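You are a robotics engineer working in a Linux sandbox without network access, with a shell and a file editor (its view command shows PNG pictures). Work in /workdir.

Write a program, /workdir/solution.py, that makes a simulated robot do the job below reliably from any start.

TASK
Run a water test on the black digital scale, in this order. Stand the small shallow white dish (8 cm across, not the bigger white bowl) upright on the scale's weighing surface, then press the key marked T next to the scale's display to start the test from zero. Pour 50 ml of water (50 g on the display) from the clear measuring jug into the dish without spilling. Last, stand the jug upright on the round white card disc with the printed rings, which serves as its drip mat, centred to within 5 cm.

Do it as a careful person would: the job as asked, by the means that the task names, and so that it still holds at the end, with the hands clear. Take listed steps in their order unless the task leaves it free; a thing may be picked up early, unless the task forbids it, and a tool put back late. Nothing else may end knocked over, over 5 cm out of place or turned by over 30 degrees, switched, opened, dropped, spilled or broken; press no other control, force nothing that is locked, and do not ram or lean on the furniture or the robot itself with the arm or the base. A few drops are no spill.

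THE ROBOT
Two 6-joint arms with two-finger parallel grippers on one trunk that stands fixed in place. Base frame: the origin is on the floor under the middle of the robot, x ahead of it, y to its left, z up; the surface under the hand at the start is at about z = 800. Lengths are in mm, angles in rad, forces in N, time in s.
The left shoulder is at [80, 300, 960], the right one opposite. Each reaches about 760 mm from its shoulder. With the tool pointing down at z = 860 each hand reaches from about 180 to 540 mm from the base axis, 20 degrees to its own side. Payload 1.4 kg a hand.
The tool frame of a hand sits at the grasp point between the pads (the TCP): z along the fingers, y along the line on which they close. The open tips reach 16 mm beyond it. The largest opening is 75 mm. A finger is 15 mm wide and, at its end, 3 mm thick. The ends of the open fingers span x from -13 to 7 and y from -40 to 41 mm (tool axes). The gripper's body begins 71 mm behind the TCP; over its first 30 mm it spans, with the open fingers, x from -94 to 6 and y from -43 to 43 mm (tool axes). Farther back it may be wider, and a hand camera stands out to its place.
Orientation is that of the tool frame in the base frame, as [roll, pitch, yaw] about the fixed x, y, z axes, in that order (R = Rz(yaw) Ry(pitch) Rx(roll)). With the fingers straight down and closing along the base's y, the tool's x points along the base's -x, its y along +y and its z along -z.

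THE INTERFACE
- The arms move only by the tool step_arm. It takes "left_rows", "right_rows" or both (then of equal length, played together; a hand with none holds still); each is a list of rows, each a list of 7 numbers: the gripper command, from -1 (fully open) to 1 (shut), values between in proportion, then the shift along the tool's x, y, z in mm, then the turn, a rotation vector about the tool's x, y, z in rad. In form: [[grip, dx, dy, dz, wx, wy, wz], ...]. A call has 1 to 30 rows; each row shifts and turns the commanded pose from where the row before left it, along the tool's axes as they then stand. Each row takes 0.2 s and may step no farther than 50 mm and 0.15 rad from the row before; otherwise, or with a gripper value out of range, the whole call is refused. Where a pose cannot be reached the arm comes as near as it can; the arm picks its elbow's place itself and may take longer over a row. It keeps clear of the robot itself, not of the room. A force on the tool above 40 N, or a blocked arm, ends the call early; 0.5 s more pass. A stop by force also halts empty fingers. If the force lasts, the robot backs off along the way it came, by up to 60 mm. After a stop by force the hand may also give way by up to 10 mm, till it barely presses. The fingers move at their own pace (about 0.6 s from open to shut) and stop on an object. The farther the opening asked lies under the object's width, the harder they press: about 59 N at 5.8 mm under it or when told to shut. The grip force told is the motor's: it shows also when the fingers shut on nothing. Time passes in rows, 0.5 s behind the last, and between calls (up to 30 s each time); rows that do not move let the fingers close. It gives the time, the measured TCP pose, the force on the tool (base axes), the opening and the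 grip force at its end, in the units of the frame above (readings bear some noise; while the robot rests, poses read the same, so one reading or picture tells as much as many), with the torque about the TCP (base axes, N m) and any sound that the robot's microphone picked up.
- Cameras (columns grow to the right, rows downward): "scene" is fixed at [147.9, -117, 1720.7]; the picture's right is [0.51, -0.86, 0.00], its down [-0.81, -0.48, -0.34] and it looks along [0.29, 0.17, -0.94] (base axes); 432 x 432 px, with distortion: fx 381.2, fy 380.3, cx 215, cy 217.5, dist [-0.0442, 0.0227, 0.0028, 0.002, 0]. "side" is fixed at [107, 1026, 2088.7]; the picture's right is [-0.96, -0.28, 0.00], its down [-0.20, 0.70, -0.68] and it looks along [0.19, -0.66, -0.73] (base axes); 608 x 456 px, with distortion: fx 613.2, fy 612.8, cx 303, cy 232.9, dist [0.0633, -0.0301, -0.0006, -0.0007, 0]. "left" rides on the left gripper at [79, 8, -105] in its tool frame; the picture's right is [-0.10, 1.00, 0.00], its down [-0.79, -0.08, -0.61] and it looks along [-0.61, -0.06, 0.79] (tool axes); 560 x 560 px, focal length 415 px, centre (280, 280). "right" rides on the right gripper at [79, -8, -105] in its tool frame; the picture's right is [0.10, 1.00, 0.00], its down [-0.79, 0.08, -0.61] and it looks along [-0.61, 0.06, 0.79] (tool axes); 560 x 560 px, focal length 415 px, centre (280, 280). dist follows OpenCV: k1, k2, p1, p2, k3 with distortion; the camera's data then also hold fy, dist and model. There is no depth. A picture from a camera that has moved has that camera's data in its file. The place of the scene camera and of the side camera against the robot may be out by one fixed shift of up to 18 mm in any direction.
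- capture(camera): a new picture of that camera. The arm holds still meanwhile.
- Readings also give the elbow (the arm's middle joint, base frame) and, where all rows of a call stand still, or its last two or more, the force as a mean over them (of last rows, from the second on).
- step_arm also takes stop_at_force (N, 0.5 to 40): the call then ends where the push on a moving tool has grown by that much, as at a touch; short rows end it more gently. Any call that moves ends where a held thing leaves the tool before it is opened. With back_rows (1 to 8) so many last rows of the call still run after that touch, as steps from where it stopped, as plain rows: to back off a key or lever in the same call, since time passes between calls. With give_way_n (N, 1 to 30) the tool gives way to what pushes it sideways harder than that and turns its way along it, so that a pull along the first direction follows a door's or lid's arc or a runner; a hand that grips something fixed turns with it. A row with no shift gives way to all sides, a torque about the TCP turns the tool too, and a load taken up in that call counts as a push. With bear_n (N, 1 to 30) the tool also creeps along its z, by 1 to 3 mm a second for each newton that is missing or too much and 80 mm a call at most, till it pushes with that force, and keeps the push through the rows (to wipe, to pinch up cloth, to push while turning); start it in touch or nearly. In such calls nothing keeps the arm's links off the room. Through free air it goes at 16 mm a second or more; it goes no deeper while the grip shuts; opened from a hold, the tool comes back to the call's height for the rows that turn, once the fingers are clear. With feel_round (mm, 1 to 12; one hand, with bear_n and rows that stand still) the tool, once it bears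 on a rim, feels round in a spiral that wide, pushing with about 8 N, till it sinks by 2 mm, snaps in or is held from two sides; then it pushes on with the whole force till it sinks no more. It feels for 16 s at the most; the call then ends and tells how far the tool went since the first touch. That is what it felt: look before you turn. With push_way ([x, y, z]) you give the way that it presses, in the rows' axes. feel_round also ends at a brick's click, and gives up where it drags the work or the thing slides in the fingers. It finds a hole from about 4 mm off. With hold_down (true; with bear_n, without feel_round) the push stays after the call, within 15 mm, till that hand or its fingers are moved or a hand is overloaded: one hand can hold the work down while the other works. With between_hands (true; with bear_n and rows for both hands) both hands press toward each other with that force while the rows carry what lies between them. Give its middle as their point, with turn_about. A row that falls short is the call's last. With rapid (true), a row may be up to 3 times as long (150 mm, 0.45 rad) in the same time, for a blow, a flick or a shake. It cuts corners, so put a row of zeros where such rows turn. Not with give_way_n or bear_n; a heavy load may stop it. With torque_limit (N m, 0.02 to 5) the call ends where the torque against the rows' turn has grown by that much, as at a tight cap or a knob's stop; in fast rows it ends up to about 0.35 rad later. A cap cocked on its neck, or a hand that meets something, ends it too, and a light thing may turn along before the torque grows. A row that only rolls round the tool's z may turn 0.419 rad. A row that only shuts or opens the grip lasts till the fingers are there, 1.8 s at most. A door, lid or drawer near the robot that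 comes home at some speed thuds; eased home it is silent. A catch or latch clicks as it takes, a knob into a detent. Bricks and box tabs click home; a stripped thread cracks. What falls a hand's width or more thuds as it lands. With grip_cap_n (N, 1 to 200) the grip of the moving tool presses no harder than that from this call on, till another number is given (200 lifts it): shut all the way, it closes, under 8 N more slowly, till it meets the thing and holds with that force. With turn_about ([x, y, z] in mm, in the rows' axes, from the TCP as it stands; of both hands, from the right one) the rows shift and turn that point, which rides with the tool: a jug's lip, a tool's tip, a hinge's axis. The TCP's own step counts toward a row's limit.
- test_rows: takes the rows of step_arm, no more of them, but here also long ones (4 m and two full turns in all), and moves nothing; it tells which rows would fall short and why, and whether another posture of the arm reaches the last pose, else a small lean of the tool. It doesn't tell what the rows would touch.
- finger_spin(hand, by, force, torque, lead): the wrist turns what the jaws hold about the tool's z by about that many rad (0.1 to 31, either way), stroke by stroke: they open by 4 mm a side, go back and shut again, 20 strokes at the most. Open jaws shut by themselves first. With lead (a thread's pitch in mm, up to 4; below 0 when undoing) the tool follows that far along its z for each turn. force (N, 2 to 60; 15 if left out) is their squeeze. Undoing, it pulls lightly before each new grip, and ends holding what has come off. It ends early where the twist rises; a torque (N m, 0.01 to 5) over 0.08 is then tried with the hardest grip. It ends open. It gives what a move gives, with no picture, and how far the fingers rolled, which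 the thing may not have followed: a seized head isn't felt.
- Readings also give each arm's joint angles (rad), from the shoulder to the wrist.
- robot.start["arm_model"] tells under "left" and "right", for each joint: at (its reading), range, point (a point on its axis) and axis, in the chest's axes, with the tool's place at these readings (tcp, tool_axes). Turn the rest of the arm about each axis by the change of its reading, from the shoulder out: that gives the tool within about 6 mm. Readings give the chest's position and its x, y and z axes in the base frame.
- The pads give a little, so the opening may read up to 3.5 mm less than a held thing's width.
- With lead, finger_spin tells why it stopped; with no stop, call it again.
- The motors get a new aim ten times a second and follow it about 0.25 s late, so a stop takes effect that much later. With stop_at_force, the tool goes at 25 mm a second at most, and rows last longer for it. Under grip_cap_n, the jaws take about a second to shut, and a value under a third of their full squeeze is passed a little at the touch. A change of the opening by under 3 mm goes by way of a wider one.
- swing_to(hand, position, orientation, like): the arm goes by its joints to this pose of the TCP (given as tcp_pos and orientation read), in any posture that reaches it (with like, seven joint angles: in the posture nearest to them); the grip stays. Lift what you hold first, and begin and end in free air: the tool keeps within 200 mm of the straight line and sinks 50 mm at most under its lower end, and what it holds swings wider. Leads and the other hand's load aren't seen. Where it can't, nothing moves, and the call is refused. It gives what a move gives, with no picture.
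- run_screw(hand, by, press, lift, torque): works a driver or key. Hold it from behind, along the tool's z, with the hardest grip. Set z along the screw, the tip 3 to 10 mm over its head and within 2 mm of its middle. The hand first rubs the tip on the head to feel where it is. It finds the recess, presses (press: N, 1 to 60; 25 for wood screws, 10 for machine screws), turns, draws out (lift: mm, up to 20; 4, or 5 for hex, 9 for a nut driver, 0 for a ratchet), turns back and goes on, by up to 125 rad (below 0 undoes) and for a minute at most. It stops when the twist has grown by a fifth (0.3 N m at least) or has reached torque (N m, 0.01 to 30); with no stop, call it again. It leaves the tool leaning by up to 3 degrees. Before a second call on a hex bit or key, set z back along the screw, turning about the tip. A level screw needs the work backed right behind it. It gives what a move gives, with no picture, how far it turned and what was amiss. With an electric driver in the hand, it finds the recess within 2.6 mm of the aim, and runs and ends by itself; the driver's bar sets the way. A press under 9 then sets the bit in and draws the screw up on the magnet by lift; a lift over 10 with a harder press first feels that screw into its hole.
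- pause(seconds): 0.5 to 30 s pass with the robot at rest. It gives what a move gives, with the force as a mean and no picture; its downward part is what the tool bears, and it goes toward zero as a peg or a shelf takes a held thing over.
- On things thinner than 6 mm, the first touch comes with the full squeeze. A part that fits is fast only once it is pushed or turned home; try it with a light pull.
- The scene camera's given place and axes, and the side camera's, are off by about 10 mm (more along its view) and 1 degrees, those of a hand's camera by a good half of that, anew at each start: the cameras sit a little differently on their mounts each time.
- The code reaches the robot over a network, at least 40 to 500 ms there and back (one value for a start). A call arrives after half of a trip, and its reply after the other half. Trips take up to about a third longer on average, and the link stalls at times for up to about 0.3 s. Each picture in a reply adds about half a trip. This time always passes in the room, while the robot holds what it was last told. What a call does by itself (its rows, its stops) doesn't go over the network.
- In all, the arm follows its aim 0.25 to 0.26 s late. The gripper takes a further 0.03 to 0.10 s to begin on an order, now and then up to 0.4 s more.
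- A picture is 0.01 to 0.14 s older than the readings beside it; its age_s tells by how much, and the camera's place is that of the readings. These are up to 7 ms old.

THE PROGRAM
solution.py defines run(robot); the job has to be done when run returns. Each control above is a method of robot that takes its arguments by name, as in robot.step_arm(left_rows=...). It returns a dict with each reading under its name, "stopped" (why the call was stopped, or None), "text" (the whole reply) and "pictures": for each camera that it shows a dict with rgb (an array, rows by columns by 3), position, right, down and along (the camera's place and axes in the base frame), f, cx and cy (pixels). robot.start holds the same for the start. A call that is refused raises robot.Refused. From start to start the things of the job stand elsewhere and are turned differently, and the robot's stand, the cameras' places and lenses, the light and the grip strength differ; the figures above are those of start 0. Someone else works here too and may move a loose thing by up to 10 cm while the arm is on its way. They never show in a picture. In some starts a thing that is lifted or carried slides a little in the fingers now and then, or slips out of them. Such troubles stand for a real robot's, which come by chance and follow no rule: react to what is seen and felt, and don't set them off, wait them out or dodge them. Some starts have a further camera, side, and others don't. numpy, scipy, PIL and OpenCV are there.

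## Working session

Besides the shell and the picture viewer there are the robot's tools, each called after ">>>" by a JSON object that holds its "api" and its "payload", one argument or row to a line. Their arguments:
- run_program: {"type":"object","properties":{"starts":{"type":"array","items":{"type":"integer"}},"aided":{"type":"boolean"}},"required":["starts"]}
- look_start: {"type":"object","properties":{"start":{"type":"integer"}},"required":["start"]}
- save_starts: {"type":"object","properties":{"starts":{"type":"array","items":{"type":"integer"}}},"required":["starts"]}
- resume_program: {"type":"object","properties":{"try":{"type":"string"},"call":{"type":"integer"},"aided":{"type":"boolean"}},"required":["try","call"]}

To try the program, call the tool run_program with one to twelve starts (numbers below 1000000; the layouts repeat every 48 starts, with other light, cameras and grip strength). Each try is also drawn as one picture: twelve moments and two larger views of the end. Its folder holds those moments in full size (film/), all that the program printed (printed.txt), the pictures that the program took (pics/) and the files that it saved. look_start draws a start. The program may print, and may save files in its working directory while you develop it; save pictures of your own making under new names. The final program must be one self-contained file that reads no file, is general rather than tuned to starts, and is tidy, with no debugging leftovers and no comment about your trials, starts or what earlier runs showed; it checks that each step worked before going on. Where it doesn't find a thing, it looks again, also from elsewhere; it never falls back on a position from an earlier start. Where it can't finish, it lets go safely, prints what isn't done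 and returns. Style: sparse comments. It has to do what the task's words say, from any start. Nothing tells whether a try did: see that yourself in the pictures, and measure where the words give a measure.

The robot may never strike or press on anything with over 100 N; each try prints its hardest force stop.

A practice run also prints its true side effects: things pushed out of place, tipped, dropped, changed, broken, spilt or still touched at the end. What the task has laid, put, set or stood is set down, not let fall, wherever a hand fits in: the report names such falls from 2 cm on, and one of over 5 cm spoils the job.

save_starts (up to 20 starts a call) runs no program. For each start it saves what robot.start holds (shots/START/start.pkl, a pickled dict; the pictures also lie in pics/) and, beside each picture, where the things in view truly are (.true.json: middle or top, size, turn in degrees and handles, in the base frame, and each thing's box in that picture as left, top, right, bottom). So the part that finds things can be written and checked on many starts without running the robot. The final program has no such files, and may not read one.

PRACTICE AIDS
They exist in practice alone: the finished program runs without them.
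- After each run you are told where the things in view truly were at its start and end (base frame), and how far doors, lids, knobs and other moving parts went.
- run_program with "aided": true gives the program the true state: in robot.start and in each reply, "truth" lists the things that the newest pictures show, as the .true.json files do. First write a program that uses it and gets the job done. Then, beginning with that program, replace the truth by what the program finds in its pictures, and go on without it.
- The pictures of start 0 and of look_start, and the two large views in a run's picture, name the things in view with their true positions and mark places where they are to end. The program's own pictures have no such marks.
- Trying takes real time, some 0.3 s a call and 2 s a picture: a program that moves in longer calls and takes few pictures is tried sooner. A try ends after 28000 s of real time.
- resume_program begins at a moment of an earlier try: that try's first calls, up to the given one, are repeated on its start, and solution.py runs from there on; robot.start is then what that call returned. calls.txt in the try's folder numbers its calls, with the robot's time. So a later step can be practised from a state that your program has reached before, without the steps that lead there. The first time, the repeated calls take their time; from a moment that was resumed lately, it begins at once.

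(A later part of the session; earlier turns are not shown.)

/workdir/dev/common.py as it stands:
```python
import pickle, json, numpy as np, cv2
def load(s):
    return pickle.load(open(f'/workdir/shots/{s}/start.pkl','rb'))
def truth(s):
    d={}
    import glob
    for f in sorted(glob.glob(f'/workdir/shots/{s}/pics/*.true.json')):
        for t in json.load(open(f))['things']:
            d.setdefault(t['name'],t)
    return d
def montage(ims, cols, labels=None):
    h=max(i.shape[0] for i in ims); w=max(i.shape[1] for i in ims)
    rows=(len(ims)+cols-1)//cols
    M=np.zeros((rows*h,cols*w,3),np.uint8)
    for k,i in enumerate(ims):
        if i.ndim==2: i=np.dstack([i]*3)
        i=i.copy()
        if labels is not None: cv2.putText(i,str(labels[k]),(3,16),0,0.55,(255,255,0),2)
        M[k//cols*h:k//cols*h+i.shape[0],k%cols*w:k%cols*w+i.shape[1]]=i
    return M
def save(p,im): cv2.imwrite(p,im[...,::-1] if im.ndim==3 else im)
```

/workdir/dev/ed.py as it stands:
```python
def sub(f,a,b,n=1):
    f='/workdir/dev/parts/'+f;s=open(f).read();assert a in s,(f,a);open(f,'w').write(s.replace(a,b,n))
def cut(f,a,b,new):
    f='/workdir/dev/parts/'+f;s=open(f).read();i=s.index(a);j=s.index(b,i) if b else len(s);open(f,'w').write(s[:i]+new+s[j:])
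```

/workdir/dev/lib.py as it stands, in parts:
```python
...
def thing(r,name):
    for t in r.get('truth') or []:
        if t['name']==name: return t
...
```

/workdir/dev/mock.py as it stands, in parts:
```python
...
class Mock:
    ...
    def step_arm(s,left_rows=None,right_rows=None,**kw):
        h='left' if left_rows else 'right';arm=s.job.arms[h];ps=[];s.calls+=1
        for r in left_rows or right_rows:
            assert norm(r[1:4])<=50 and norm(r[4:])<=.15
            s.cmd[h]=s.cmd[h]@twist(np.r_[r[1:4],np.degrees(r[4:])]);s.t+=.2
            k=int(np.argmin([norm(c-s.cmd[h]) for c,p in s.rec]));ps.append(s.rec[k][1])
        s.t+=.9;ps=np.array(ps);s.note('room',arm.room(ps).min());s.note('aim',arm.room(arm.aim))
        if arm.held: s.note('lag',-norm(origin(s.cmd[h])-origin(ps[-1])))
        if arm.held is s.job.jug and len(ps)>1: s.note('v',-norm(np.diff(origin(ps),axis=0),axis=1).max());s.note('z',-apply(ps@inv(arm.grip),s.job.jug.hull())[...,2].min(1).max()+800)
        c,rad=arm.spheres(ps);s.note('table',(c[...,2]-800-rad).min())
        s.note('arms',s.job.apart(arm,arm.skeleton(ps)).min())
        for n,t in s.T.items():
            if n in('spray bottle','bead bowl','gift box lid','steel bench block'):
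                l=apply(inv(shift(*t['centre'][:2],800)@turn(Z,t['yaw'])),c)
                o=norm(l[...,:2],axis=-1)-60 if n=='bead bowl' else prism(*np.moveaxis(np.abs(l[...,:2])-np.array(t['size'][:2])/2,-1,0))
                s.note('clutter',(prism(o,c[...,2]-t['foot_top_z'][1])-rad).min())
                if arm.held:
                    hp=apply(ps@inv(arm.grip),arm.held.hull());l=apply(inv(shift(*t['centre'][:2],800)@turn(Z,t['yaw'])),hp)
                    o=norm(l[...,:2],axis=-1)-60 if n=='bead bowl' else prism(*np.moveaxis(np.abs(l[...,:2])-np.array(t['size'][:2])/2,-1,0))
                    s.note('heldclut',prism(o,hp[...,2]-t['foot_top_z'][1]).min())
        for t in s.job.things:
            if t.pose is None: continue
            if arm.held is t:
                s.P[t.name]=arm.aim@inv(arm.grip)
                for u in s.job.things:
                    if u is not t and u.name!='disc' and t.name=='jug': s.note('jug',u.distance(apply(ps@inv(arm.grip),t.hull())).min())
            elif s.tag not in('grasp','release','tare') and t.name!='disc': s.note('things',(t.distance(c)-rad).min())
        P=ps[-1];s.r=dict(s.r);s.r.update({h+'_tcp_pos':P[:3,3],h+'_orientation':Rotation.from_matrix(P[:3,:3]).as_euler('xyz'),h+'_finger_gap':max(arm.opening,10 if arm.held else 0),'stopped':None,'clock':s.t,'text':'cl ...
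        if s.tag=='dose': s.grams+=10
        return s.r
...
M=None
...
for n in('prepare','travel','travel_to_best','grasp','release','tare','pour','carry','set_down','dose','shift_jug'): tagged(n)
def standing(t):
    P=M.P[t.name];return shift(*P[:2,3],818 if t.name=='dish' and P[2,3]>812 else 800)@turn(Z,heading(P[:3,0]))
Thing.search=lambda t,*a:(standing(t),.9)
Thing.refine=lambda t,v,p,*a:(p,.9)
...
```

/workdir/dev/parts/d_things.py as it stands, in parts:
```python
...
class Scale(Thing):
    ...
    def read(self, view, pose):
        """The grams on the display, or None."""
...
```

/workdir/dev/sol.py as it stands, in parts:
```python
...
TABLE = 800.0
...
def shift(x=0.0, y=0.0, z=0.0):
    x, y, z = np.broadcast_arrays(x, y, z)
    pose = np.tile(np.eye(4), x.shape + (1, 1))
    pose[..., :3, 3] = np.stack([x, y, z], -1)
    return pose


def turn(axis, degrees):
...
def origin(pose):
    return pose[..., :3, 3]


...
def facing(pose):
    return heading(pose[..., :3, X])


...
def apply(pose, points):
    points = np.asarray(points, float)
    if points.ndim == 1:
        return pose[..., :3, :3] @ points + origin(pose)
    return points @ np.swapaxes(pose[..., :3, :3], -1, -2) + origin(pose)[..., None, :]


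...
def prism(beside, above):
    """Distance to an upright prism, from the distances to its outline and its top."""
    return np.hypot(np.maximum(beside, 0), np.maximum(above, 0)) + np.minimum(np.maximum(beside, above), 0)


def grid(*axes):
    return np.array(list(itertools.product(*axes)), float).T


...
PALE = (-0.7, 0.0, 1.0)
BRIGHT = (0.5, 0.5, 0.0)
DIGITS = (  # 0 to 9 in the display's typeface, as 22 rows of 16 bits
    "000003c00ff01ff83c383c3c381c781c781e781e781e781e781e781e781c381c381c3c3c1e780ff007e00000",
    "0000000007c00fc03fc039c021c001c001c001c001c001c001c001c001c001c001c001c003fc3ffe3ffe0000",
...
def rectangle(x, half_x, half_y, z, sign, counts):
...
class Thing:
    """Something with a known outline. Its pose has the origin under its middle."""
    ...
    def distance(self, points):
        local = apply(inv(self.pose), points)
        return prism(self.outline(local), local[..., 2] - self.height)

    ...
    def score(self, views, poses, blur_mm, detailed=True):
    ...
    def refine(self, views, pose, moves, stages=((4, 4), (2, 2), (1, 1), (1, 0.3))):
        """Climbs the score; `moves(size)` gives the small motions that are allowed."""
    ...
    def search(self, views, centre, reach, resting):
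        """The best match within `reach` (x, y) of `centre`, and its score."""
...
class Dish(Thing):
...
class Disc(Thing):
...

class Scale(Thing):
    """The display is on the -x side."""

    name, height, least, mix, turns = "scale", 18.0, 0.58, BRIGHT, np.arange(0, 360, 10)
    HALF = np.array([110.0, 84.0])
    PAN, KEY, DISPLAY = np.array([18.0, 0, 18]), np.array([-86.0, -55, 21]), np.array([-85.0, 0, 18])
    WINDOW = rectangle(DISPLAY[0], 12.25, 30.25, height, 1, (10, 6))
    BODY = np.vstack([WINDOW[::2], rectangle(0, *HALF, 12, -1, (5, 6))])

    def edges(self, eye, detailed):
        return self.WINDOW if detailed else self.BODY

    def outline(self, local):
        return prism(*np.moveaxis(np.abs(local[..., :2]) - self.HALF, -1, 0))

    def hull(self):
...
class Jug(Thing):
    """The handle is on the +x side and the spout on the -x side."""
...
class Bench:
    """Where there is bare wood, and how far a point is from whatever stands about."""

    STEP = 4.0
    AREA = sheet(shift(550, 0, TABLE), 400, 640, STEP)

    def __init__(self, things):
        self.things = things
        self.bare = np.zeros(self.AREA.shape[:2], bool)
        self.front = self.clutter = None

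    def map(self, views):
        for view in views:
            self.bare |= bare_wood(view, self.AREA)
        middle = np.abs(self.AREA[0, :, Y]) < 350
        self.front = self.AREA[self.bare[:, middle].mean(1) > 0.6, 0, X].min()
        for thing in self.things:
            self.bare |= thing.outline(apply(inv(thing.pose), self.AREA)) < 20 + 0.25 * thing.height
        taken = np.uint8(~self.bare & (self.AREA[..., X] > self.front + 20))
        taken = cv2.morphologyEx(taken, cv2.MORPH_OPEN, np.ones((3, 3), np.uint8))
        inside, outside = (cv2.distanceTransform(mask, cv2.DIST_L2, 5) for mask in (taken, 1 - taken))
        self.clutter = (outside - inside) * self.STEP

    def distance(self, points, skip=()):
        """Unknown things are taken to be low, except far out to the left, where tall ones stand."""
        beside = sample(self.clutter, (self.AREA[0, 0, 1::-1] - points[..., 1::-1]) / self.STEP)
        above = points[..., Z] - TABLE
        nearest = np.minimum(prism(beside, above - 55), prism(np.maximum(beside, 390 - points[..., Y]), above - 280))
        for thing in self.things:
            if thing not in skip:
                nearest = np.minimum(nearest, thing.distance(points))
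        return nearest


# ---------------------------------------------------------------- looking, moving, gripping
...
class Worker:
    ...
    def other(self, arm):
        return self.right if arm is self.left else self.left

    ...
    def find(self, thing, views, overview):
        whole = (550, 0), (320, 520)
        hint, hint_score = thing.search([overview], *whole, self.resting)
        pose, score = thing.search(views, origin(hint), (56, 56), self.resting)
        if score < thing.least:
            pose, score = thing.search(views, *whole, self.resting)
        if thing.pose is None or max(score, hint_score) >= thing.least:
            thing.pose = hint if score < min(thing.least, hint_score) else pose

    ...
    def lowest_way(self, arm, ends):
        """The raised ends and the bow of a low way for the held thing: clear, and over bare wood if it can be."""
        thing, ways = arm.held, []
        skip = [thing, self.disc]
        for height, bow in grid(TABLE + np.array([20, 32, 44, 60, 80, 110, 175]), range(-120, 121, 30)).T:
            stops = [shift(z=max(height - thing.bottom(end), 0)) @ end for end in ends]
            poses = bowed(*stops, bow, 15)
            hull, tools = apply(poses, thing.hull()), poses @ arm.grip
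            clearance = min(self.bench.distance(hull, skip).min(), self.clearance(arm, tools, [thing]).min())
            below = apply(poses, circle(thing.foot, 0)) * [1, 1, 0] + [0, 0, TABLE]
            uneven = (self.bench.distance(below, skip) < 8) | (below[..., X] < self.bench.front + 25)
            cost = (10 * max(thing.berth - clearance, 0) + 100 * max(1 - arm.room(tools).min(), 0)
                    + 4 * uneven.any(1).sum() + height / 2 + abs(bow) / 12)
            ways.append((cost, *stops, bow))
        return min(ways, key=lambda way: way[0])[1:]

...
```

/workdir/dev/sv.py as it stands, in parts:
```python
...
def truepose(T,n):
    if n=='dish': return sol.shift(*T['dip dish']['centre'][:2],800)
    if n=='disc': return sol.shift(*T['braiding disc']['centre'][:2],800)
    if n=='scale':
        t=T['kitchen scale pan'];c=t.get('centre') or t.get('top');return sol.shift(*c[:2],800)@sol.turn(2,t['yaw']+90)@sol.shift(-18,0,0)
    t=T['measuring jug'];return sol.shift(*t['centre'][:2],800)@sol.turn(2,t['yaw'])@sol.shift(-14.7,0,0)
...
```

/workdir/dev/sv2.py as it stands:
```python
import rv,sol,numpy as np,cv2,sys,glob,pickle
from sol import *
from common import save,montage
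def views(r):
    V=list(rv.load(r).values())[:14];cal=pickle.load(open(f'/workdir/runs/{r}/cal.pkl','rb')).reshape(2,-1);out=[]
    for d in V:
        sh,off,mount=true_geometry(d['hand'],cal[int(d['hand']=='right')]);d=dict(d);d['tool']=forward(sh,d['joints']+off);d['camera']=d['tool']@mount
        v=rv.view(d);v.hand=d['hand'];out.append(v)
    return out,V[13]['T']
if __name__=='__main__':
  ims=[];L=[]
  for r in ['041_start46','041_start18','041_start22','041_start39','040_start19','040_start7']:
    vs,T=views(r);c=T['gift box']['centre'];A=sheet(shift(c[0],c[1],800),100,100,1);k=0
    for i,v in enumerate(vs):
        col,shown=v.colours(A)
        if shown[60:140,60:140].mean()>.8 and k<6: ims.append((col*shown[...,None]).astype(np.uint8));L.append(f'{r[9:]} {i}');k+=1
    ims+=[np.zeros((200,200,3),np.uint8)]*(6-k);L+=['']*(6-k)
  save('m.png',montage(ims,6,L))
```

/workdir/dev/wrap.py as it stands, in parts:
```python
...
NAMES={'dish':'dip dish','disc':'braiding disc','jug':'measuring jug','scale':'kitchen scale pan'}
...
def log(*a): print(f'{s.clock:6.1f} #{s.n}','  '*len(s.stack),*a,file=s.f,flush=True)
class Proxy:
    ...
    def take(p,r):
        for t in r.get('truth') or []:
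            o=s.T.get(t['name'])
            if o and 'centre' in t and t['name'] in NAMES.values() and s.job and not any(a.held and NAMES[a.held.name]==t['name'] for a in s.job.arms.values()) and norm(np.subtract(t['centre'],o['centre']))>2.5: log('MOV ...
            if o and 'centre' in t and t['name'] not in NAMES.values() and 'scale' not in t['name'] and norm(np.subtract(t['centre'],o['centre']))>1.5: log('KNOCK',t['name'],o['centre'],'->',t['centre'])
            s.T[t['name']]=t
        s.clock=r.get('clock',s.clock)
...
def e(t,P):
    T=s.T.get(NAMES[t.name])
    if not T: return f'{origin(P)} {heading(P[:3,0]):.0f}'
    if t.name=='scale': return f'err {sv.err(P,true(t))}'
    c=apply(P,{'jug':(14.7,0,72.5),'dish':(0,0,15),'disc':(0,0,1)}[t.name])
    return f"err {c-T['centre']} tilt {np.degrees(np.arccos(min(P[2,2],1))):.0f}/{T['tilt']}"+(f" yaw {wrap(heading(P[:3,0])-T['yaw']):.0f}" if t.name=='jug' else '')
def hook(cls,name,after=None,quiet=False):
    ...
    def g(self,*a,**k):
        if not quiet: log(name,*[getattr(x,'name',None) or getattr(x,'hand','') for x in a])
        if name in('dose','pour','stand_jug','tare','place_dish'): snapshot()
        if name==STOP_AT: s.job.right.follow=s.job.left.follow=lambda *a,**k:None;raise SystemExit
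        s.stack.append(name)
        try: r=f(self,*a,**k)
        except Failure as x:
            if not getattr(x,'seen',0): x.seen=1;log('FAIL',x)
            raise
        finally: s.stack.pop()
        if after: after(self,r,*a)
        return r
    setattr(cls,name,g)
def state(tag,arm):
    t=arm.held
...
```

```bash
cd /workdir/dev; cat > t.py <<'EOF'
import sv2,sol,sv,numpy as np,glob,time,sys
from sol import *
np.set_printoptions(suppress=True,precision=0,linewidth=170)
class Box(Thing):
    name,height,turns='box',31.,np.arange(0,90,10)
    LID=rectangle(0,41,41,31,1,(6,6))
    def edges(s,eye,d): return s.LID
runs=[f.split('/')[-2] for f in sorted(glob.glob('../runs/*/cal.pkl'))]
seen={}
for r in runs: seen[r.split('start')[1]]=r
mixes=[(-6,9,-2.5),(-4,6,-1.5),(-5,8,-2.7)]
for r in seen.values():
    try: vs,T=sv2.views(r)
    except Exception as e: continue
    c=T['gift box lid'];P=shift(*c['centre'][:2],800)@turn(Z,c['yaw']);o=[]
    th=[Scale(),Dish(),Disc(),Jug()]
    for t in th: t.pose=sv.truepose(T,t.name)
    B=Bench(th)
    for v in vs: v.arm=None
    B.map(vs)
    x,y,yaw=grid(np.arange(400,860,8),np.arange(-500,500,8),Box.turns);poses=shift(x,y,800)@turn(Z,yaw)
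    poses=poses[(B.distance(origin(poses))>36)&(x>B.front+50)]
    far=norm(origin(poses)-origin(P),axis=1)>30
    for m in mixes:
        b=Box();b.mix=m;s=b.score(vs,poses,4,False)
        t=b.refine(vs,poses[~far][np.argmax(s[~far])],b.slides);f=b.refine(vs,poses[far][np.argmax(s[far])],b.slides)
        o.append(f'{s[~far].max():.2f}/{s[far].max():.2f} {t[1]:.2f}/{f[1]:.2f} e{norm(origin(t[0])-origin(P)):.0f} {origin(f[0])[:2]-origin(P)[:2]}')
        for v in vs: v.slopes.clear()
    print(r[9:],' | '.join(o),flush=True)
EOF
timeout 570 python t.py
```

```text
0 0.73/0.53 0.76/0.33 e6 [ 163. -700.] | 0.66/0.50 0.70/0.29 e6 [ 163. -700.] | 0.71/0.49 0.73/0.44 e6 [192. 237.]
3 0.76/0.51 0.78/0.34 e4 [ 157. -705.] | 0.70/0.47 0.72/0.31 e4 [ 186. -706.] | 0.75/0.46 0.75/0.37 e4 [ 157. -696.]
9 0.72/0.45 0.76/0.43 e7 [ 207. -665.] | 0.66/0.44 0.69/0.40 e7 [ 207. -665.] | 0.72/0.42 0.73/0.37 e7 [ 214. -666.]
1 0.68/0.46 0.72/0.41 e5 [ 115. -771.] | 0.62/0.45 0.65/0.40 e5 [ 115. -772.] | 0.68/0.41 0.71/0.35 e5 [ 114. -769.]
2 0.73/0.49 0.79/0.47 e6 [ 224. -679.] | 0.67/0.48 0.73/0.44 e6 [ 220. -676.] | 0.72/0.46 0.76/0.43 e6 [ 222. -679.]
4 0.72/0.62 0.72/0.56 e7 [200. 227.] | 0.65/0.58 0.66/0.52 e6 [199. 227.] | 0.71/0.63 0.70/0.57 e6 [200. 227.]
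5 0.54/0.45 0.74/0.47 e3 [-172. -872.] | 0.47/0.42 0.67/0.41 e3 [-171. -872.] | 0.55/0.40 0.72/0.42 e3 [-173. -872.]
13 0.69/0.44 0.70/0.31 e4 [ -35. -761.] | 0.62/0.38 0.64/0.26 e4 [ -35. -760.] | 0.67/0.37 0.69/0.26 e3 [ -34. -761.]
23 0.06/0.51 0.33/0.40 e8 [-181. -910.] | 0.05/0.47 0.30/0.39 e8 [-185. -919.] | 0.06/0.46 0.22/0.36 e37 [-184. -915.]
27 0.78/0.48 0.80/0.40 e2 [ 148. -678.] | 0.72/0.46 0.74/0.37 e2 [ 147. -678.] | 0.77/0.45 0.77/0.37 e2 [ 149. -679.]
33 0.22/0.42 0.37/0.35 e22 [-177.   86.] | 0.20/0.40 0.26/0.32 e10 [-176.   85.] | 0.24/0.38 0.72/0.32 e4 [ 168. -692.]
39 0.65/0.39 0.64/0.30 e5 [ -36. -825.] | 0.60/0.35 0.58/0.36 e5 [ 111. -777.] | 0.65/0.34 0.65/0.25 e5 [-161.   56.]
15 0.74/0.41 0.74/0.45 e4 [  -9. -798.] | 0.69/0.39 0.68/0.32 e4 [ 122. -658.] | 0.73/0.36 0.72/0.33 e4 [ 160. -676.]
19 0.70/0.55 0.74/0.36 e5 [ 214. -686.] | 0.64/0.55 0.69/0.35 e5 [ 224. -699.] | 0.69/0.51 0.72/0.37 e6 [ 219. -677.]
22 0.67/0.44 0.72/0.36 e8 [ 154. -706.] | 0.61/0.41 0.66/0.32 e8 [ 149. -703.] | 0.67/0.39 0.71/0.32 e8 [ 150. -699.]
7 0.76/0.48 0.74/0.43 e5 [ 70. 265.] | 0.70/0.42 0.67/0.37 e5 [ 69. 263.] | 0.75/0.47 0.72/0.44 e5 [ 69. 263.]
18 0.77/0.49 0.73/0.42 e5 [ 70. 265.] | 0.71/0.45 0.66/0.38 e5 [ 75. 261.] | 0.76/0.47 0.71/0.41 e4 [ 68. 267.]
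46 0.73/0.55 0.72/0.43 e6 [ 199. -654.] | 0.64/0.53 0.64/0.38 e6 [ 207. -668.] | 0.75/0.49 0.73/0.38 e5 [ 199. -654.]
```

```bash
cd /workdir/dev; cat > t.py <<'EOF'
from ed import *
sub('d_things.py','''class Scale(Thing):
''','''class Block(Thing):
    HALF = None

    def outline(self, local):
        return prism(*np.moveaxis(np.abs(local[..., :2]) - self.HALF, -1, 0))


class Box(Block):
    """The kraft gift box, which has nearly the colour of the bench."""

    height, least, mix, turns = 31.0, 0.57, GREEN, np.arange(0, 90, 10)
    HALF = np.array([45.0, 45.0])
    LID = rectangle(0, 41, 41, height, 1, (6, 6))

    def edges(self, eye, detailed):
        return self.LID


class Scale(Block):
''')
sub('d_things.py','''        return self.WINDOW if detailed else self.BODY

    def outline(self, local):
        return prism(*np.moveaxis(np.abs(local[..., :2]) - self.HALF, -1, 0))
''','''        return self.WINDOW if detailed else self.BODY
''')
sub('d_things.py','''BRIGHT = (0.5, 0.5, 0.0)
''','''BRIGHT = (0.5, 0.5, 0.0)
GREEN = (-6.0, 9.0, -2.5)
''')
sub('e_bench.py','''    STEP = 4.0
''','''    STEP = 4.0
    WHOLE = (550, 0), (320, 520)  # middle and reach of a search
''')
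sub('e_bench.py','''        self.things = things
''','''        self.things = self.obstacles = things
''')
sub('e_bench.py','''        self.clutter = (outside - inside) * self.STEP
''','''        self.clutter = (outside - inside) * self.STEP
        self.obstacles, box = self.things, Box()
        box.pose, score = box.search(views, *self.WHOLE, self.vacant)
        if score > box.least:
            self.obstacles += (box,)

    def vacant(self, thing, x, y, yaw):
        """Those of the places where a thing that the map does not show could stand."""
        places = origin(shift(x, y, TABLE))
        room = np.min([other.outline(apply(inv(other.pose), places)) for other in self.things], axis=0)
        free = (room > thing.HALF[0] - 12) & (self.distance(places) > 0) & (x > self.front + 40)
        return shift(x[free], y[free], TABLE) @ turn(Z, yaw[free])
''')
sub('e_bench.py','''        for thing in self.things:
            if thing not in skip:''','''        for thing in self.obstacles:
            if thing not in skip:''')
sub('f_robot.py','''        whole = (550, 0), (320, 520)
''','')
sub('f_robot.py','*whole,','*Bench.WHOLE,',2)
sub('f_robot.py','abs(bow) / 12','abs(bow) / 7')
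EOF
python t.py; sh build.sh; cat > t.py <<'EOF'
import sv2,sol,sv,numpy as np,glob,time,sys
from sol import *
np.set_printoptions(suppress=True,precision=0,linewidth=170)
runs=[f.split('/')[-2] for f in sorted(glob.glob('../runs/*/cal.pkl'))]
seen={}
for r in runs: seen[r.split('start')[1]]=r
f=Thing.search
def g(*a):
    global sc
    r=f(*a);sc=r[1];return r
Thing.search=g
for r in seen.values():
    try: vs,T=sv2.views(r)
    except Exception as e: continue
    c=T['gift box lid'];P=shift(*c['centre'][:2],800)@turn(Z,c['yaw']);o=[]
    th=(Scale(),Dish(),Disc(),Jug())
    for t in th: t.pose=sv.truepose(T,t.name)
    B=Bench(th);t=time.time()
    B.map(vs);b=B.obstacles[-1]
    print(r[9:],f'{sc:.2f}',len(B.obstacles),origin(b.pose)-origin(P),round((facing(b.pose)-facing(P)+45)%90-45),f'{time.time()-t:.0f}s',flush=True)
EOF
timeout 570 python t.py
```

```text
0 0.76 5 [-6. -0.  0.] 0 5s
3 0.78 5 [-4. -1.  0.] 0 5s
9 0.76 5 [-7.  1.  0.] 0 5s
1 0.72 5 [-5. -1.  0.] 0 5s
2 0.79 5 [193. 238.   0.] -27 5s
4 0.72 5 [-6. -1.  0.] 0 4s
5 0.74 5 [-3. -1.  0.] 0 5s
13 0.71 5 [-4. -0.  0.] -1 4s
23 0.65 5 [-4. -2.  0.] -1 4s
27 0.80 5 [-2.  1.  0.] -1 4s
33 0.74 5 [-3. -2.  0.] 0 5s
39 0.64 5 [-5. -1.  0.] 0 5s
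15 0.74 5 [-3. -2.  0.] 0 5s
19 0.77 5 [-140.  261.    0.] 2 5s
22 0.72 5 [-8. -2.  0.] 0 4s
7 0.74 5 [-5.  1.  0.] 1 4s
18 0.74 5 [-5.  0.  0.] 1 4s
46 0.72 5 [-6.  0.  0.] -2 4s
```

```bash
cd /workdir/dev; cp t.py t2.py; cat > t.py <<'EOF'
from ed import *
cut('e_bench.py','        self.obstacles, box = ','    def vacant','''        self.obstacles = self.things
        for box in (Box() for _ in range(4)):
            box.pose, score = box.search(views, *self.WHOLE, self.vacant)
            if score < box.least:
                break
            self.obstacles += (box,)

''')
sub('d_things.py','"""The kraft gift box, which has nearly the colour of the bench."""','"""A kraft gift box: it has nearly the bench\'s colour, so only its outline gives it away."""')
EOF
python t.py; sh build.sh; sed -i 's/b=B.obstacles\[-1\]/b=min(B.obstacles[4:],key=lambda b:norm(origin(b.pose)-origin(P)))/; s/for r in seen.values():/for r in [seen[k] for k in ("2","19","4","33")]:/' t2.py; python t2.py; python - <<'EOF'
s=open('mock.py').read()
s=s.replace("def standing(t):\n","def standing(t):\n    if t.name is None: c=M.T['gift box lid'];return shift(*c['centre'][:2],800)@turn(Z,c['yaw'])\n")
open('mock.py','w').write(s)
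EOF
python mock.py 0 19 46 | cut -c1-260
```

```text
2 0.46 6 [-6. -1.  0.] 0 12s
19 0.42 6 [-5. -0.  0.] 1 12s
4 0.51 6 [-6. -1.  0.] 0 11s
33 0.42 5 [-3. -2.  0.] 0 8s
0 done r sh 0 t 310 cpu 6 dish [-0.  0.] off 0 room:4car aim:4 table:4gra arms:173pou clutter:67car things:4car lag:-44car heldclut:38car v:-15car z:-41car jug:14dos
19 done r sh 1 t 364 cpu 6 dish [0. 0.] off 0 room:-2rel aim:-2rel table:4gra arms:179pou clutter:82gra things:6car lag:-44car heldclut:25gra v:-13car z:-41car jug:17pou
46 done r sh 1 t 360 cpu 6 dish [-1.  1.] off 0 room:2rel aim:2rel table:4gra arms:182pou clutter:26pre things:2car lag:-44car heldclut:47car v:-20car z:-41car jug:13dos
```

>>> {"api": "run_program", "payload": {
  "starts": [22,18,39,46],
  "aided": true
}}

```text
start 22: the program ran to its end; ended at 90 s after 50 calls; force stops 0; side effects: none; picture: runs/042_start22/film.png
truly, at the start (base frame, mm): dip dish middle [518.0, 328.0, 815.0], turned -130.0 degrees; kitchen scale pan top [708.0, 90.0, 818.0], turned -90.0 degrees; kitchen scale tare button middle [604.0, 35.0, 819.0], slid to -0.0 (shut 0.0, open 2.0); measuring jug middle [455.0, -217.0, 872.0], turned 58.0 degrees; braiding disc middle [715.0, -250.0, 801.0], turned 81.0 degrees; spray bottle middle [455.0, 575.0, 935.0], turned -180.0 degrees; chasing hammer middle [423.0, -747.0, 812.0], turned 88.0 degrees; spray bottle trigger middle [492.0, 575.0, 1025.0], turned to -0.0 degrees (shut 0.0, open 20.0); order card middle [535.0, -685.0, 800.0], turned -87.0 degrees; sponge middle [565.0, 575.0, 816.0]; steel bench block middle [695.0, -520.0, 810.0], turned -85.0 degrees; rubber stamp middle [690.0, -630.0, 839.0], turned -10.0 degrees; copper blank middle [765.0, -525.0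, 801.0], turned -90.0 degrees; leather tag middle [812.0, -474.0, 801.0], turned -96.0 degrees
truly, at the end (base frame, mm): dip dish middle [518.0, 328.0, 815.0], turned -130.0 degrees; kitchen scale pan top [708.0, 90.0, 818.0], turned -90.0 degrees; kitchen scale tare button middle [604.0, 35.0, 819.0], slid to -0.0 (shut 0.0, open 2.0); measuring jug middle [455.0, -217.0, 872.0], turned 58.0 degrees; braiding disc middle [715.0, -250.0, 801.0], turned 81.0 degrees; spray bottle trigger middle [492.0, 575.0, 1025.0], turned to -0.0 degrees (shut 0.0, open 20.0); spray bottle middle [455.0, 575.0, 935.0], turned -180.0 degrees
truly, parts that move: kitchen scale tare button slides from 0 (shut) to 2 (open) mm: -0 at the start, -0 to -0 on the way, -0 at the end; spray bottle trigger turns from 0 (shut) to 20 (open) degrees: -0 at the start, -0 to -0 on the way, -0 at the end
CRASH

start 18: the program ran to its end; ended at 83 s after 49 calls; force stops 0; side effects: none; picture: runs/042_start18/film.png
truly, at the start (base frame, mm): dip dish middle [448.0, 159.0, 815.0], turned 115.0 degrees; kitchen scale pan top [708.0, -10.0, 818.0], turned -90.0 degrees; kitchen scale tare button middle [604.0, -65.0, 819.0], slid to -0.0 (shut 0.0, open 2.0); measuring jug middle [451.0, -235.0, 872.0], turned 75.0 degrees; braiding disc middle [617.0, -164.0, 801.0], turned -2.0 degrees; spray bottle middle [455.0, 475.0, 935.0], turned -180.0 degrees; sponge middle [565.0, 475.0, 816.0]; gift box lid middle [695.0, 205.0, 824.0], turned -86.0 degrees; silver bangle middle [695.0, 380.0, 804.0], turned -90.0 degrees; gift box middle [695.0, 205.0, 815.0], turned -86.0 degrees; resin pendant middle [763.0, 323.0, 803.0], turned -30.0 degrees; silver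 ring middle [765.0, 380.0, 803.0], turned -90.0 degrees; copper wire reel middle [790.0, 235.0, 810.0], turned -90.0 degrees; kitchen scale middle [690.0, -10.0, 809.0], turned -90.0 degrees; steel bench block middle [695.0, -620.0, 810.0], turned -85.0 degrees
truly, at the end (base frame, mm): dip dish middle [448.0, 159.0, 815.0], turned 115.0 degrees; kitchen scale pan top [708.0, -10.0, 818.0], turned -90.0 degrees; kitchen scale tare button middle [604.0, -65.0, 819.0], slid to -0.0 (shut 0.0, open 2.0); measuring jug middle [451.0, -235.0, 872.0], turned 75.0 degrees; braiding disc middle [617.0, -164.0, 801.0], turned -2.0 degrees; spray bottle middle [455.0, 475.0, 935.0], turned -180.0 degrees
truly, parts that move: kitchen scale tare button slides from 0 (shut) to 2 (open) mm: -0 at the start, -0 to -0 on the way, -0 at the end; spray bottle trigger turns from 0 (shut) to 20 (open) degrees: -0 at the start, -0 to -0 on the way, -0 at the end
CRASH

start 39: the program ran to its end; ended at 96 s after 50 calls; force stops 0; side effects: none; picture: runs/042_start39/film.png
truly, at the start (base frame, mm): dip dish middle [476.0, 328.0, 815.0], turned -134.0 degrees; kitchen scale pan top [758.0, 140.0, 818.0], turned -90.0 degrees; kitchen scale tare button middle [654.0, 85.0, 819.0], slid to -0.0 (shut 0.0, open 2.0); measuring jug middle [492.0, -189.0, 872.0], turned -167.0 degrees; braiding disc middle [777.0, -80.0, 801.0], turned 13.0 degrees; spray bottle middle [505.0, 625.0, 935.0], turned -180.0 degrees; spray bottle trigger middle [542.0, 625.0, 1025.0], turned to -0.0 degrees (shut 0.0, open 20.0); sponge middle [615.0, 625.0, 816.0]; chasing hammer middle [473.0, -697.0, 812.0], turned 88.0 degrees
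truly, at the end (base frame, mm): dip dish middle [476.0, 328.0, 815.0], turned -134.0 degrees; kitchen scale pan top [758.0, 140.0, 818.0], turned -90.0 degrees; kitchen scale tare button middle [654.0, 85.0, 819.0], slid to -0.0 (shut 0.0, open 2.0); measuring jug middle [492.0, -189.0, 872.0], turned -167.0 degrees; braiding disc middle [777.0, -80.0, 801.0], turned 13.0 degrees
truly, parts that move: kitchen scale tare button slides from 0 (shut) to 2 (open) mm: -0 at the start, -0 to -0 on the way, -0 at the end; spray bottle trigger turns from 0 (shut) to 20 (open) degrees: -0 at the start, -0 to -0 on the way, -0 at the end
CRASH

start 46: the program ran to its end; ended at 82 s after 49 calls; force stops 0; side effects: none; picture: runs/042_start46/film.png
truly, at the start (base frame, mm): dip dish middle [451.0, 176.0, 815.0], turned -108.0 degrees; kitchen scale pan top [658.0, -60.0, 818.0], turned -90.0 degrees; kitchen scale tare button middle [554.0, -115.0, 819.0], slid to -0.0 (shut 0.0, open 2.0); measuring jug middle [400.0, -222.0, 872.0], turned 24.0 degrees; braiding disc middle [681.0, -254.0, 801.0], turned -128.0 degrees; spray bottle middle [405.0, 425.0, 935.0], turned -180.0 degrees; sponge middle [515.0, 425.0, 816.0]; spray bottle trigger middle [442.0, 425.0, 1025.0], turned to -0.0 degrees (shut 0.0, open 20.0); silver bangle middle [645.0, 330.0, 804.0], turned -90.0 degrees; kitchen scale middle [640.0, -60.0, 809.0], turned -90.0 degrees; gift box lid middle [645.0, 155.0, 824.0], turned -86.0 degrees; gift box middle [645.0, 155.0, 815.0], turned -86.0 degrees; crimp bead packet middle [795.0, -246.0, 802.0], turned -90.0 degrees; resin pendant middle [713.0, 273.0, 803.0], turned -30.0 degrees; eye pin bag middle [818.0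, -308.0, 801.0], turned -90.0 degrees; silver ring middle [715.0, 330.0, 803.0], turned -90.0 degrees
truly, at the end (base frame, mm): dip dish middle [451.0, 176.0, 815.0], turned -108.0 degrees; kitchen scale pan top [658.0, -60.0, 818.0], turned -90.0 degrees; kitchen scale tare button middle [554.0, -115.0, 819.0], slid to -0.0 (shut 0.0, open 2.0); measuring jug middle [400.0, -222.0, 872.0], turned 24.0 degrees; braiding disc middle [681.0, -254.0, 801.0], turned -128.0 degrees; spray bottle trigger middle [442.0, 425.0, 1025.0], turned to -0.0 degrees (shut 0.0, open 20.0); spray bottle middle [405.0, 425.0, 935.0], turned -180.0 degrees; sponge middle [515.0, 425.0, 816.0]
truly, parts that move: kitchen scale tare button slides from 0 (shut) to 2 (open) mm: -0 at the start, -0 to -0 on the way, -0 at the end; spray bottle trigger turns from 0 (shut) to 20 (open) degrees: -0 at the start, -0 to -0 on the way, -0 at the end; dark bracelet last link turns from 0 (shut) to 100 (open) degrees: -0 at the start, -0 to -0 on the way, -0 at the end
CRASH
```

```bash
cd /workdir/dev; python brief.py 042
```

```text
== 042_start18
   68.8 #49 CRASH Traceback (most recent call last):
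   68.8 #49 END lag [] m [] rss 430
   min sscale:0.80 sdish:0.79 sdisc:0.74 sjug:0.49 | err  | onset None []
== 042_start22
   75.2 #50 CRASH Traceback (most recent call last):
   75.2 #50 END lag [] m [] rss 458
   min sscale:0.79 sdish:0.68 sdisc:0.81 sjug:0.36 | err  | onset None []
== 042_start39
   77.2 #50 CRASH Traceback (most recent call last):
   77.2 #50 END lag [] m [] rss 458
   min sscale:0.80 sdish:0.74 sdisc:0.80 sjug:0.39 | err  | onset None []
== 042_start46
   66.6 #49 CRASH Traceback (most recent call last):
   66.6 #49 END lag [] m [] rss 439
   min sscale:0.81 sdish:0.79 sdisc:0.84 sjug:0.38 | err  | onset None []
```

```bash
cd /workdir/dev; tail -6 ../runs/042_start22/log.txt | cut -c1-150; python - <<'EOF'
s=open('wrap.py').read()
s=s.replace("        if after: after(self,r,*a)\n","""        try:
            if after: after(self,r,*a)
        except Exception as x: log('LOGERR',name,repr(x))
""")
s=s.replace("T=s.T.get(NAMES[t.name])\n    if not T","T=s.T.get(NAMES.get(t.name))\n    if not T")
open('wrap.py','w').write(s)
EOF
```

```text
  File "/workdir/dev/wrap.py", line 32, in e
    T=s.T.get(NAMES[t.name])
              ~~~~~^^^^^^^^
KeyError: None

  75.2 #50  END lag [] m [] rss 458
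```

>>> {"api": "run_program", "payload": {
  "starts": [22],
  "aided": true
}}

```text
start 22: the program ran to its end; ended at 487 s after 294 calls; force stops 0; side effects: none; picture: runs/043_start22/film.png
truly, at the start (base frame, mm): dip dish middle [518.0, 328.0, 815.0], turned -130.0 degrees; kitchen scale pan top [708.0, 90.0, 818.0], turned -90.0 degrees; kitchen scale tare button middle [604.0, 35.0, 819.0], slid to -0.0 (shut 0.0, open 2.0); measuring jug middle [455.0, -217.0, 872.0], turned 58.0 degrees; braiding disc middle [715.0, -250.0, 801.0], turned 81.0 degrees; spray bottle middle [455.0, 575.0, 935.0], turned -180.0 degrees; chasing hammer middle [423.0, -747.0, 812.0], turned 88.0 degrees; spray bottle trigger middle [492.0, 575.0, 1025.0], turned to -0.0 degrees (shut 0.0, open 20.0); order card middle [535.0, -685.0, 800.0], turned -87.0 degrees; sponge middle [565.0, 575.0, 816.0]; steel bench block middle [695.0, -520.0, 810.0], turned -85.0 degrees; rubber stamp middle [690.0, -630.0, 839.0], turned -10.0 degrees; copper blank middle [765.0, -525.0, 801.0], turned -90.0 degrees; leather tag middle [812.0, -474.0, 801.0], turned -96.0 degrees
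truly, at the end (base frame, mm): dip dish middle [706.0, 94.0, 833.0], turned -178.0 degrees; kitchen scale pan top [708.0, 90.0, 818.0], turned -90.0 degrees; kitchen scale tare button middle [604.0, 35.0, 819.0], slid to -0.0 (shut 0.0, open 2.0); measuring jug middle [713.0, -268.0, 874.0], turned -75.0 degrees; braiding disc middle [715.0, -250.0, 801.0], turned 81.0 degrees; spray bottle trigger middle [492.0, 575.0, 1025.0], turned to -0.0 degrees (shut 0.0, open 20.0); spray bottle middle [455.0, 575.0, 935.0], turned -180.0 degrees
truly, parts that move: kitchen scale tare button slides from 0 (shut) to 2 (open) mm: -0 at the start, -0 to 0.8 on the way, -0 at the end; spray bottle trigger turns from 0 (shut) to 20 (open) degrees: -0 at the start, -0 to -0 on the way, -0 at the end; tweezer leg turns from 0 (shut) to 8 (open) degrees: -0 at the start, -0 to -0 on the way, -0 at the end; amber bracelet first link turns from 0 (shut) to 100 (open) degrees: -0 at the start, -0 to -0 on the way, -0 at the end; head pin bag zip turns from 0 (shut) to 80 (open) degrees: -0 at the start, -0 to -0 on the way, -0 at the end; amber bracelet second link turns from 0 (shut) to 100 (open) degrees: -0 at the start, -0 to -0 on the way, -0 at the end; dark bracelet last link turns from 0 (shut) to 100 (open) degrees: -0 at the start, -0 to -0 on the way, -0 at the end; eye pin bag zip turns from 0 (shut) to 80 (open) degrees: -0 at the start, -0 to -0 on the way, -0 at the end
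the dish is not where it was
the display shows 52 g
done
```

```bash
cd /workdir/dev; python brief.py 043
```

```text
== 043_start22
   117.9 #59 FAIL the dish is not where it was
   155.1 #83 KNOCK ear hoop [854.0, 51.0, 802.0] -> [859.0, 43.0, 802.0]
   155.1 #84 KNOCK ear hoop [859.0, 43.0, 802.0] -> [854.0, 51.0, 802.0]
   155.1 #84 KNOCK ear hoop [854.0, 51.0, 802.0] -> [859.0, 43.0, 802.0]
   158.3 #85 KNOCK ear hoop [859.0, 43.0, 802.0] -> [854.0, 51.0, 802.0]
   158.3 #85 KNOCK ear hoop [854.0, 51.0, 802.0] -> [859.0, 43.0, 802.0]
   161.1 #86 KNOCK ear hoop [859.0, 43.0, 802.0] -> [854.0, 51.0, 802.0]
   161.1 #86 KNOCK ear hoop [854.0, 51.0, 802.0] -> [859.0, 43.0, 802.0]
   163.6 #87 KNOCK ear hoop [859.0, 43.0, 802.0] -> [854.0, 51.0, 802.0]
   163.6 #87 KNOCK ear hoop [854.0, 51.0, 802.0] -> [859.0, 43.0, 802.0]
   165.0 #88 KNOCK ear hoop [859.0, 43.0, 802.0] -> [854.0, 51.0, 802.0]
   165.0 #88 KNOCK ear hoop [854.0, 51.0, 802.0] -> [859.0, 43.0, 802.0]
   166.1 #89 KNOCK head pin [862.0, 52.0, 802.0] -> [863.0, 62.0, 803.0]
   166.1 #89 KNOCK head pin [863.0, 62.0, 803.0] -> [865.0, 57.0, 803.0]
   166.1 #89 KNOCK head pin [865.0, 57.0, 803.0] -> [865.0, 54.0, 803.0]
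   166.1 #90 KNOCK head pin [865.0, 54.0, 803.0] -> [863.0, 62.0, 803.0]
   166.1 #90 KNOCK head pin [863.0, 62.0, 803.0] -> [865.0, 57.0, 803.0]
   166.1 #90 KNOCK head pin [865.0, 57.0, 803.0] -> [865.0, 54.0, 803.0]
   168.5 #91 KNOCK head pin [865.0, 54.0, 803.0] -> [863.0, 62.0, 803.0]
   168.5 #91 KNOCK head pin [863.0, 62.0, 803.0] -> [865.0, 57.0, 803.0]
   168.5 #91 KNOCK head pin [865.0, 57.0, 803.0] -> [865.0, 54.0, 803.0]
   169.6 #92 KNOCK head pin [865.0, 54.0, 803.0] -> [863.0, 62.0, 803.0]
   184.2 #101 KNOCK head pin [863.0, 62.0, 803.0] -> [862.0, 52.0, 802.0]
   184.2 #101 KNOCK head pin [862.0, 52.0, 802.0] -> [865.0, 57.0, 803.0]
   184.2 #101 KNOCK head pin [865.0, 57.0, 803.0] -> [865.0, 54.0, 803.0]
   184.2 #102 KNOCK head pin [865.0, 54.0, 803.0] -> [863.0, 62.0, 803.0]
   184.2 #102 KNOCK head pin [863.0, 62.0, 803.0] -> [862.0, 52.0, 802.0]
   184.2 #102 KNOCK head pin [862.0, 52.0, 802.0] -> [865.0, 57.0, 803.0]
   184.2 #102 KNOCK head pin [865.0, 57.0, 803.0] -> [865.0, 54.0, 803.0]
   184.2 #103 KNOCK head pin [865.0, 54.0, 803.0] -> [863.0, 62.0, 803.0]
   184.2 #103 KNOCK head pin [863.0, 62.0, 803.0] -> [862.0, 52.0, 802.0]
   184.2 #103 KNOCK head pin [862.0, 52.0, 802.0] -> [865.0, 57.0, 803.0]
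   184.2 #103 KNOCK head pin [865.0, 57.0, 803.0] -> [865.0, 54.0, 803.0]
   447.8 #278 KNOCK leather tag [812.0, -474.0, 801.0] -> [850.0, -470.0, 801.0]
   454.5 #279 KNOCK leather tag [850.0, -470.0, 801.0] -> [812.0, -474.0, 801.0]
   454.5 #279 KNOCK leather tag [812.0, -474.0, 801.0] -> [850.0, -470.0, 801.0]
   456.9 #280 KNOCK leather tag [850.0, -470.0, 801.0] -> [812.0, -474.0, 801.0]
   456.9 #280 KNOCK leather tag [812.0, -474.0, 801.0] -> [850.0, -470.0, 801.0]
   460.1 #281 KNOCK leather tag [850.0, -470.0, 801.0] -> [812.0, -474.0, 801.0]
   460.1 #281 KNOCK leather tag [812.0, -474.0, 801.0] -> [850.0, -470.0, 801.0]
   461.8 #282 KNOCK leather tag [850.0, -470.0, 801.0] -> [812.0, -474.0, 801.0]
   461.8 #282 KNOCK leather tag [812.0, -474.0, 801.0] -> [850.0, -470.0, 801.0]
   463.0 #283 KNOCK leather tag [850.0, -470.0, 801.0] -> [812.0, -474.0, 801.0]
   463.0 #283 KNOCK leather tag [812.0, -474.0, 801.0] -> [850.0, -470.0, 801.0]
   480.2 #290 KNOCK head pin [865.0, 54.0, 803.0] -> [863.0, 62.0, 803.0]
   480.2 #290 KNOCK head pin [863.0, 62.0, 803.0] -> [862.0, 52.0, 802.0]
   480.2 #290 KNOCK head pin [862.0, 52.0, 802.0] -> [865.0, 57.0, 803.0]
   480.2 #290 KNOCK head pin [865.0, 57.0, 803.0] -> [865.0, 54.0, 803.0]
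   480.2 #291 KNOCK head pin [865.0, 54.0, 803.0] -> [863.0, 62.0, 803.0]
   480.2 #291 KNOCK head pin [863.0, 62.0, 803.0] -> [862.0, 52.0, 802.0]
   480.2 #291 KNOCK head pin [862.0, 52.0, 802.0] -> [865.0, 57.0, 803.0]
   480.2 #291 KNOCK head pin [865.0, 57.0, 803.0] -> [865.0, 54.0, 803.0]
   480.2 #292 KNOCK head pin [865.0, 54.0, 803.0] -> [863.0, 62.0, 803.0]
   480.2 #292 KNOCK head pin [863.0, 62.0, 803.0] -> [862.0, 52.0, 802.0]
   480.2 #292 KNOCK head pin [862.0, 52.0, 802.0] -> [865.0, 57.0, 803.0]
   480.2 #292 KNOCK head pin [865.0, 57.0, 803.0] -> [865.0, 54.0, 803.0]
   480.2 #293 KNOCK head pin [865.0, 54.0, 803.0] -> [863.0, 62.0, 803.0]
   480.2 #293 KNOCK head pin [863.0, 62.0, 803.0] -> [862.0, 52.0, 802.0]
   480.2 #293 KNOCK head pin [862.0, 52.0, 802.0] -> [865.0, 57.0, 803.0]
   480.2 #293 KNOCK head pin [865.0, 57.0, 803.0] -> [865.0, 54.0, 803.0]
   486.7 #294 END lag [(47, -17, 217), (48, -16, 216)] m [(47, -17, 217), (48, -16, 216)] rss 478
   min sscale:0.79 sdish:0.64 sdisc:0.81 sjug:0.36 sNone:0.38 fdish:0.72 fjug:0.34 | err seardi:4#89 gras:4#129 carr:13#223 meas:5#83 rele:10#225 searsc:4#92 searju:2#286 | onset ('2', '51.1') [('52', '47.3')]
```

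```bash
cd /workdir/dev; python - <<'EOF'
s=open('wrap.py').read()
s=s.replace("and 'scale' not in t['name'] and","and t['name'] in('gift box','spray bottle','sponge','bead bowl','copper wire reel','steel bench block','rubber stamp','kitchen scale','tweezers','silver bangle') and")
open('wrap.py','w').write(s)
EOF
grep -n -B12 -A8 "left the tool" ../runs/040_start22/log.txt | sed 's/  */ /g' | cut -c1-170; grep -n "^ *17[0-9]\b\|^ *18[0-3]\b" ../runs/040_start22/calls.txt | cut -c1-200 | head -5; sed -n 1,3p ../runs/040_start22/calls.txt | cut -c1-200
```

```text
74- 255.8 #138 grasp left jug right
75- 265.7 #143 refine jug 0.58 err [ 1. -0.1 0.5] tilt 0/0 yaw 1
76- 268.2 #145 refine jug 0.58 err [ 0.9 -0.4 0.5] tilt 0/0 yaw 1
77- 270.4 #147 refine jug 0.58 err [ 0.9 -0.4 0.5] tilt 0/0 yaw 1
78- 272.0 #149 refine jug 0.57 err [ 0.7 -0.3 0.5] tilt 0/0 yaw 0
79- 273.5 #151 refine jug 0.56 err [ 0.6 -0.6 0.5] tilt 0/0 yaw 0
80- 276.7 #154 settled off [0. 0.2 0.1] [-0.2 0.1 -0.2] gap 35.7 lag 6
81- 279.0 #155 opening 0 off [-0.5 -0.8 1.3] [-1. 0.4 0.3] gap 9.9 lag 5 held err [-0.6 -1.2 2.3] tilt 1/1 yaw 1 [800.0, 947.0]
82- 283.7 #156 grasped off [-0.5 -0.8 1.3] [-1. 0.4 0.3] gap 9.9 lag 5 held err [-0.6 -0.2 2.3] tilt 1/1 yaw 1 [800.0, 947.0]
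83- 283.7 #156 watch right 
84- 289.6 #159 search scale 0.80 err [-2.1 -1.9 0.2]
85- 289.6 #159 search dish 0.78 err [-3. -1.8 0. ] tilt 0/0
86: 294.3 #160 STOPPED stopped in row 17 (left hand): the held thing left the tool; the commanded pose is now the measured one
87: 294.3 #160 FAIL the left arm was stopped: stopped in row 17 (left hand): the held thing left the tool; the commanded pose is now the measured one
88- 296.0 #161 opening 36.0 off [ 0.2 -0.5 3.2] [-0.1 -0.4 -0.1] gap 35.9 lag 3
89- 299.2 #162 released ['err [ 25.2 31. -12.5] tilt 0/16 yaw 34']
90- 299.2 #162 pour
91- 299.2 #162 take_jug left
92- 307.1 #164 locate left jug 
93- 316.5 #170 search jug 0.19 err [ 1.7 -3.6 -12.5] tilt 0/16 yaw 2
94- 329.8 #179 search jug 0.18 err [ 17.6 0.4 -12.5] tilt 0/16 yaw -1
95- 329.8 #179 survey
170:170 316.7 s capture
171:171 319.7 s step_arm
172:172 320.8 s step_arm
173:173 321.0 s capture
174:174 323.6 s step_arm
1 2.3 s step_arm
2 5.6 s step_arm
3 8.0 s step_arm
```

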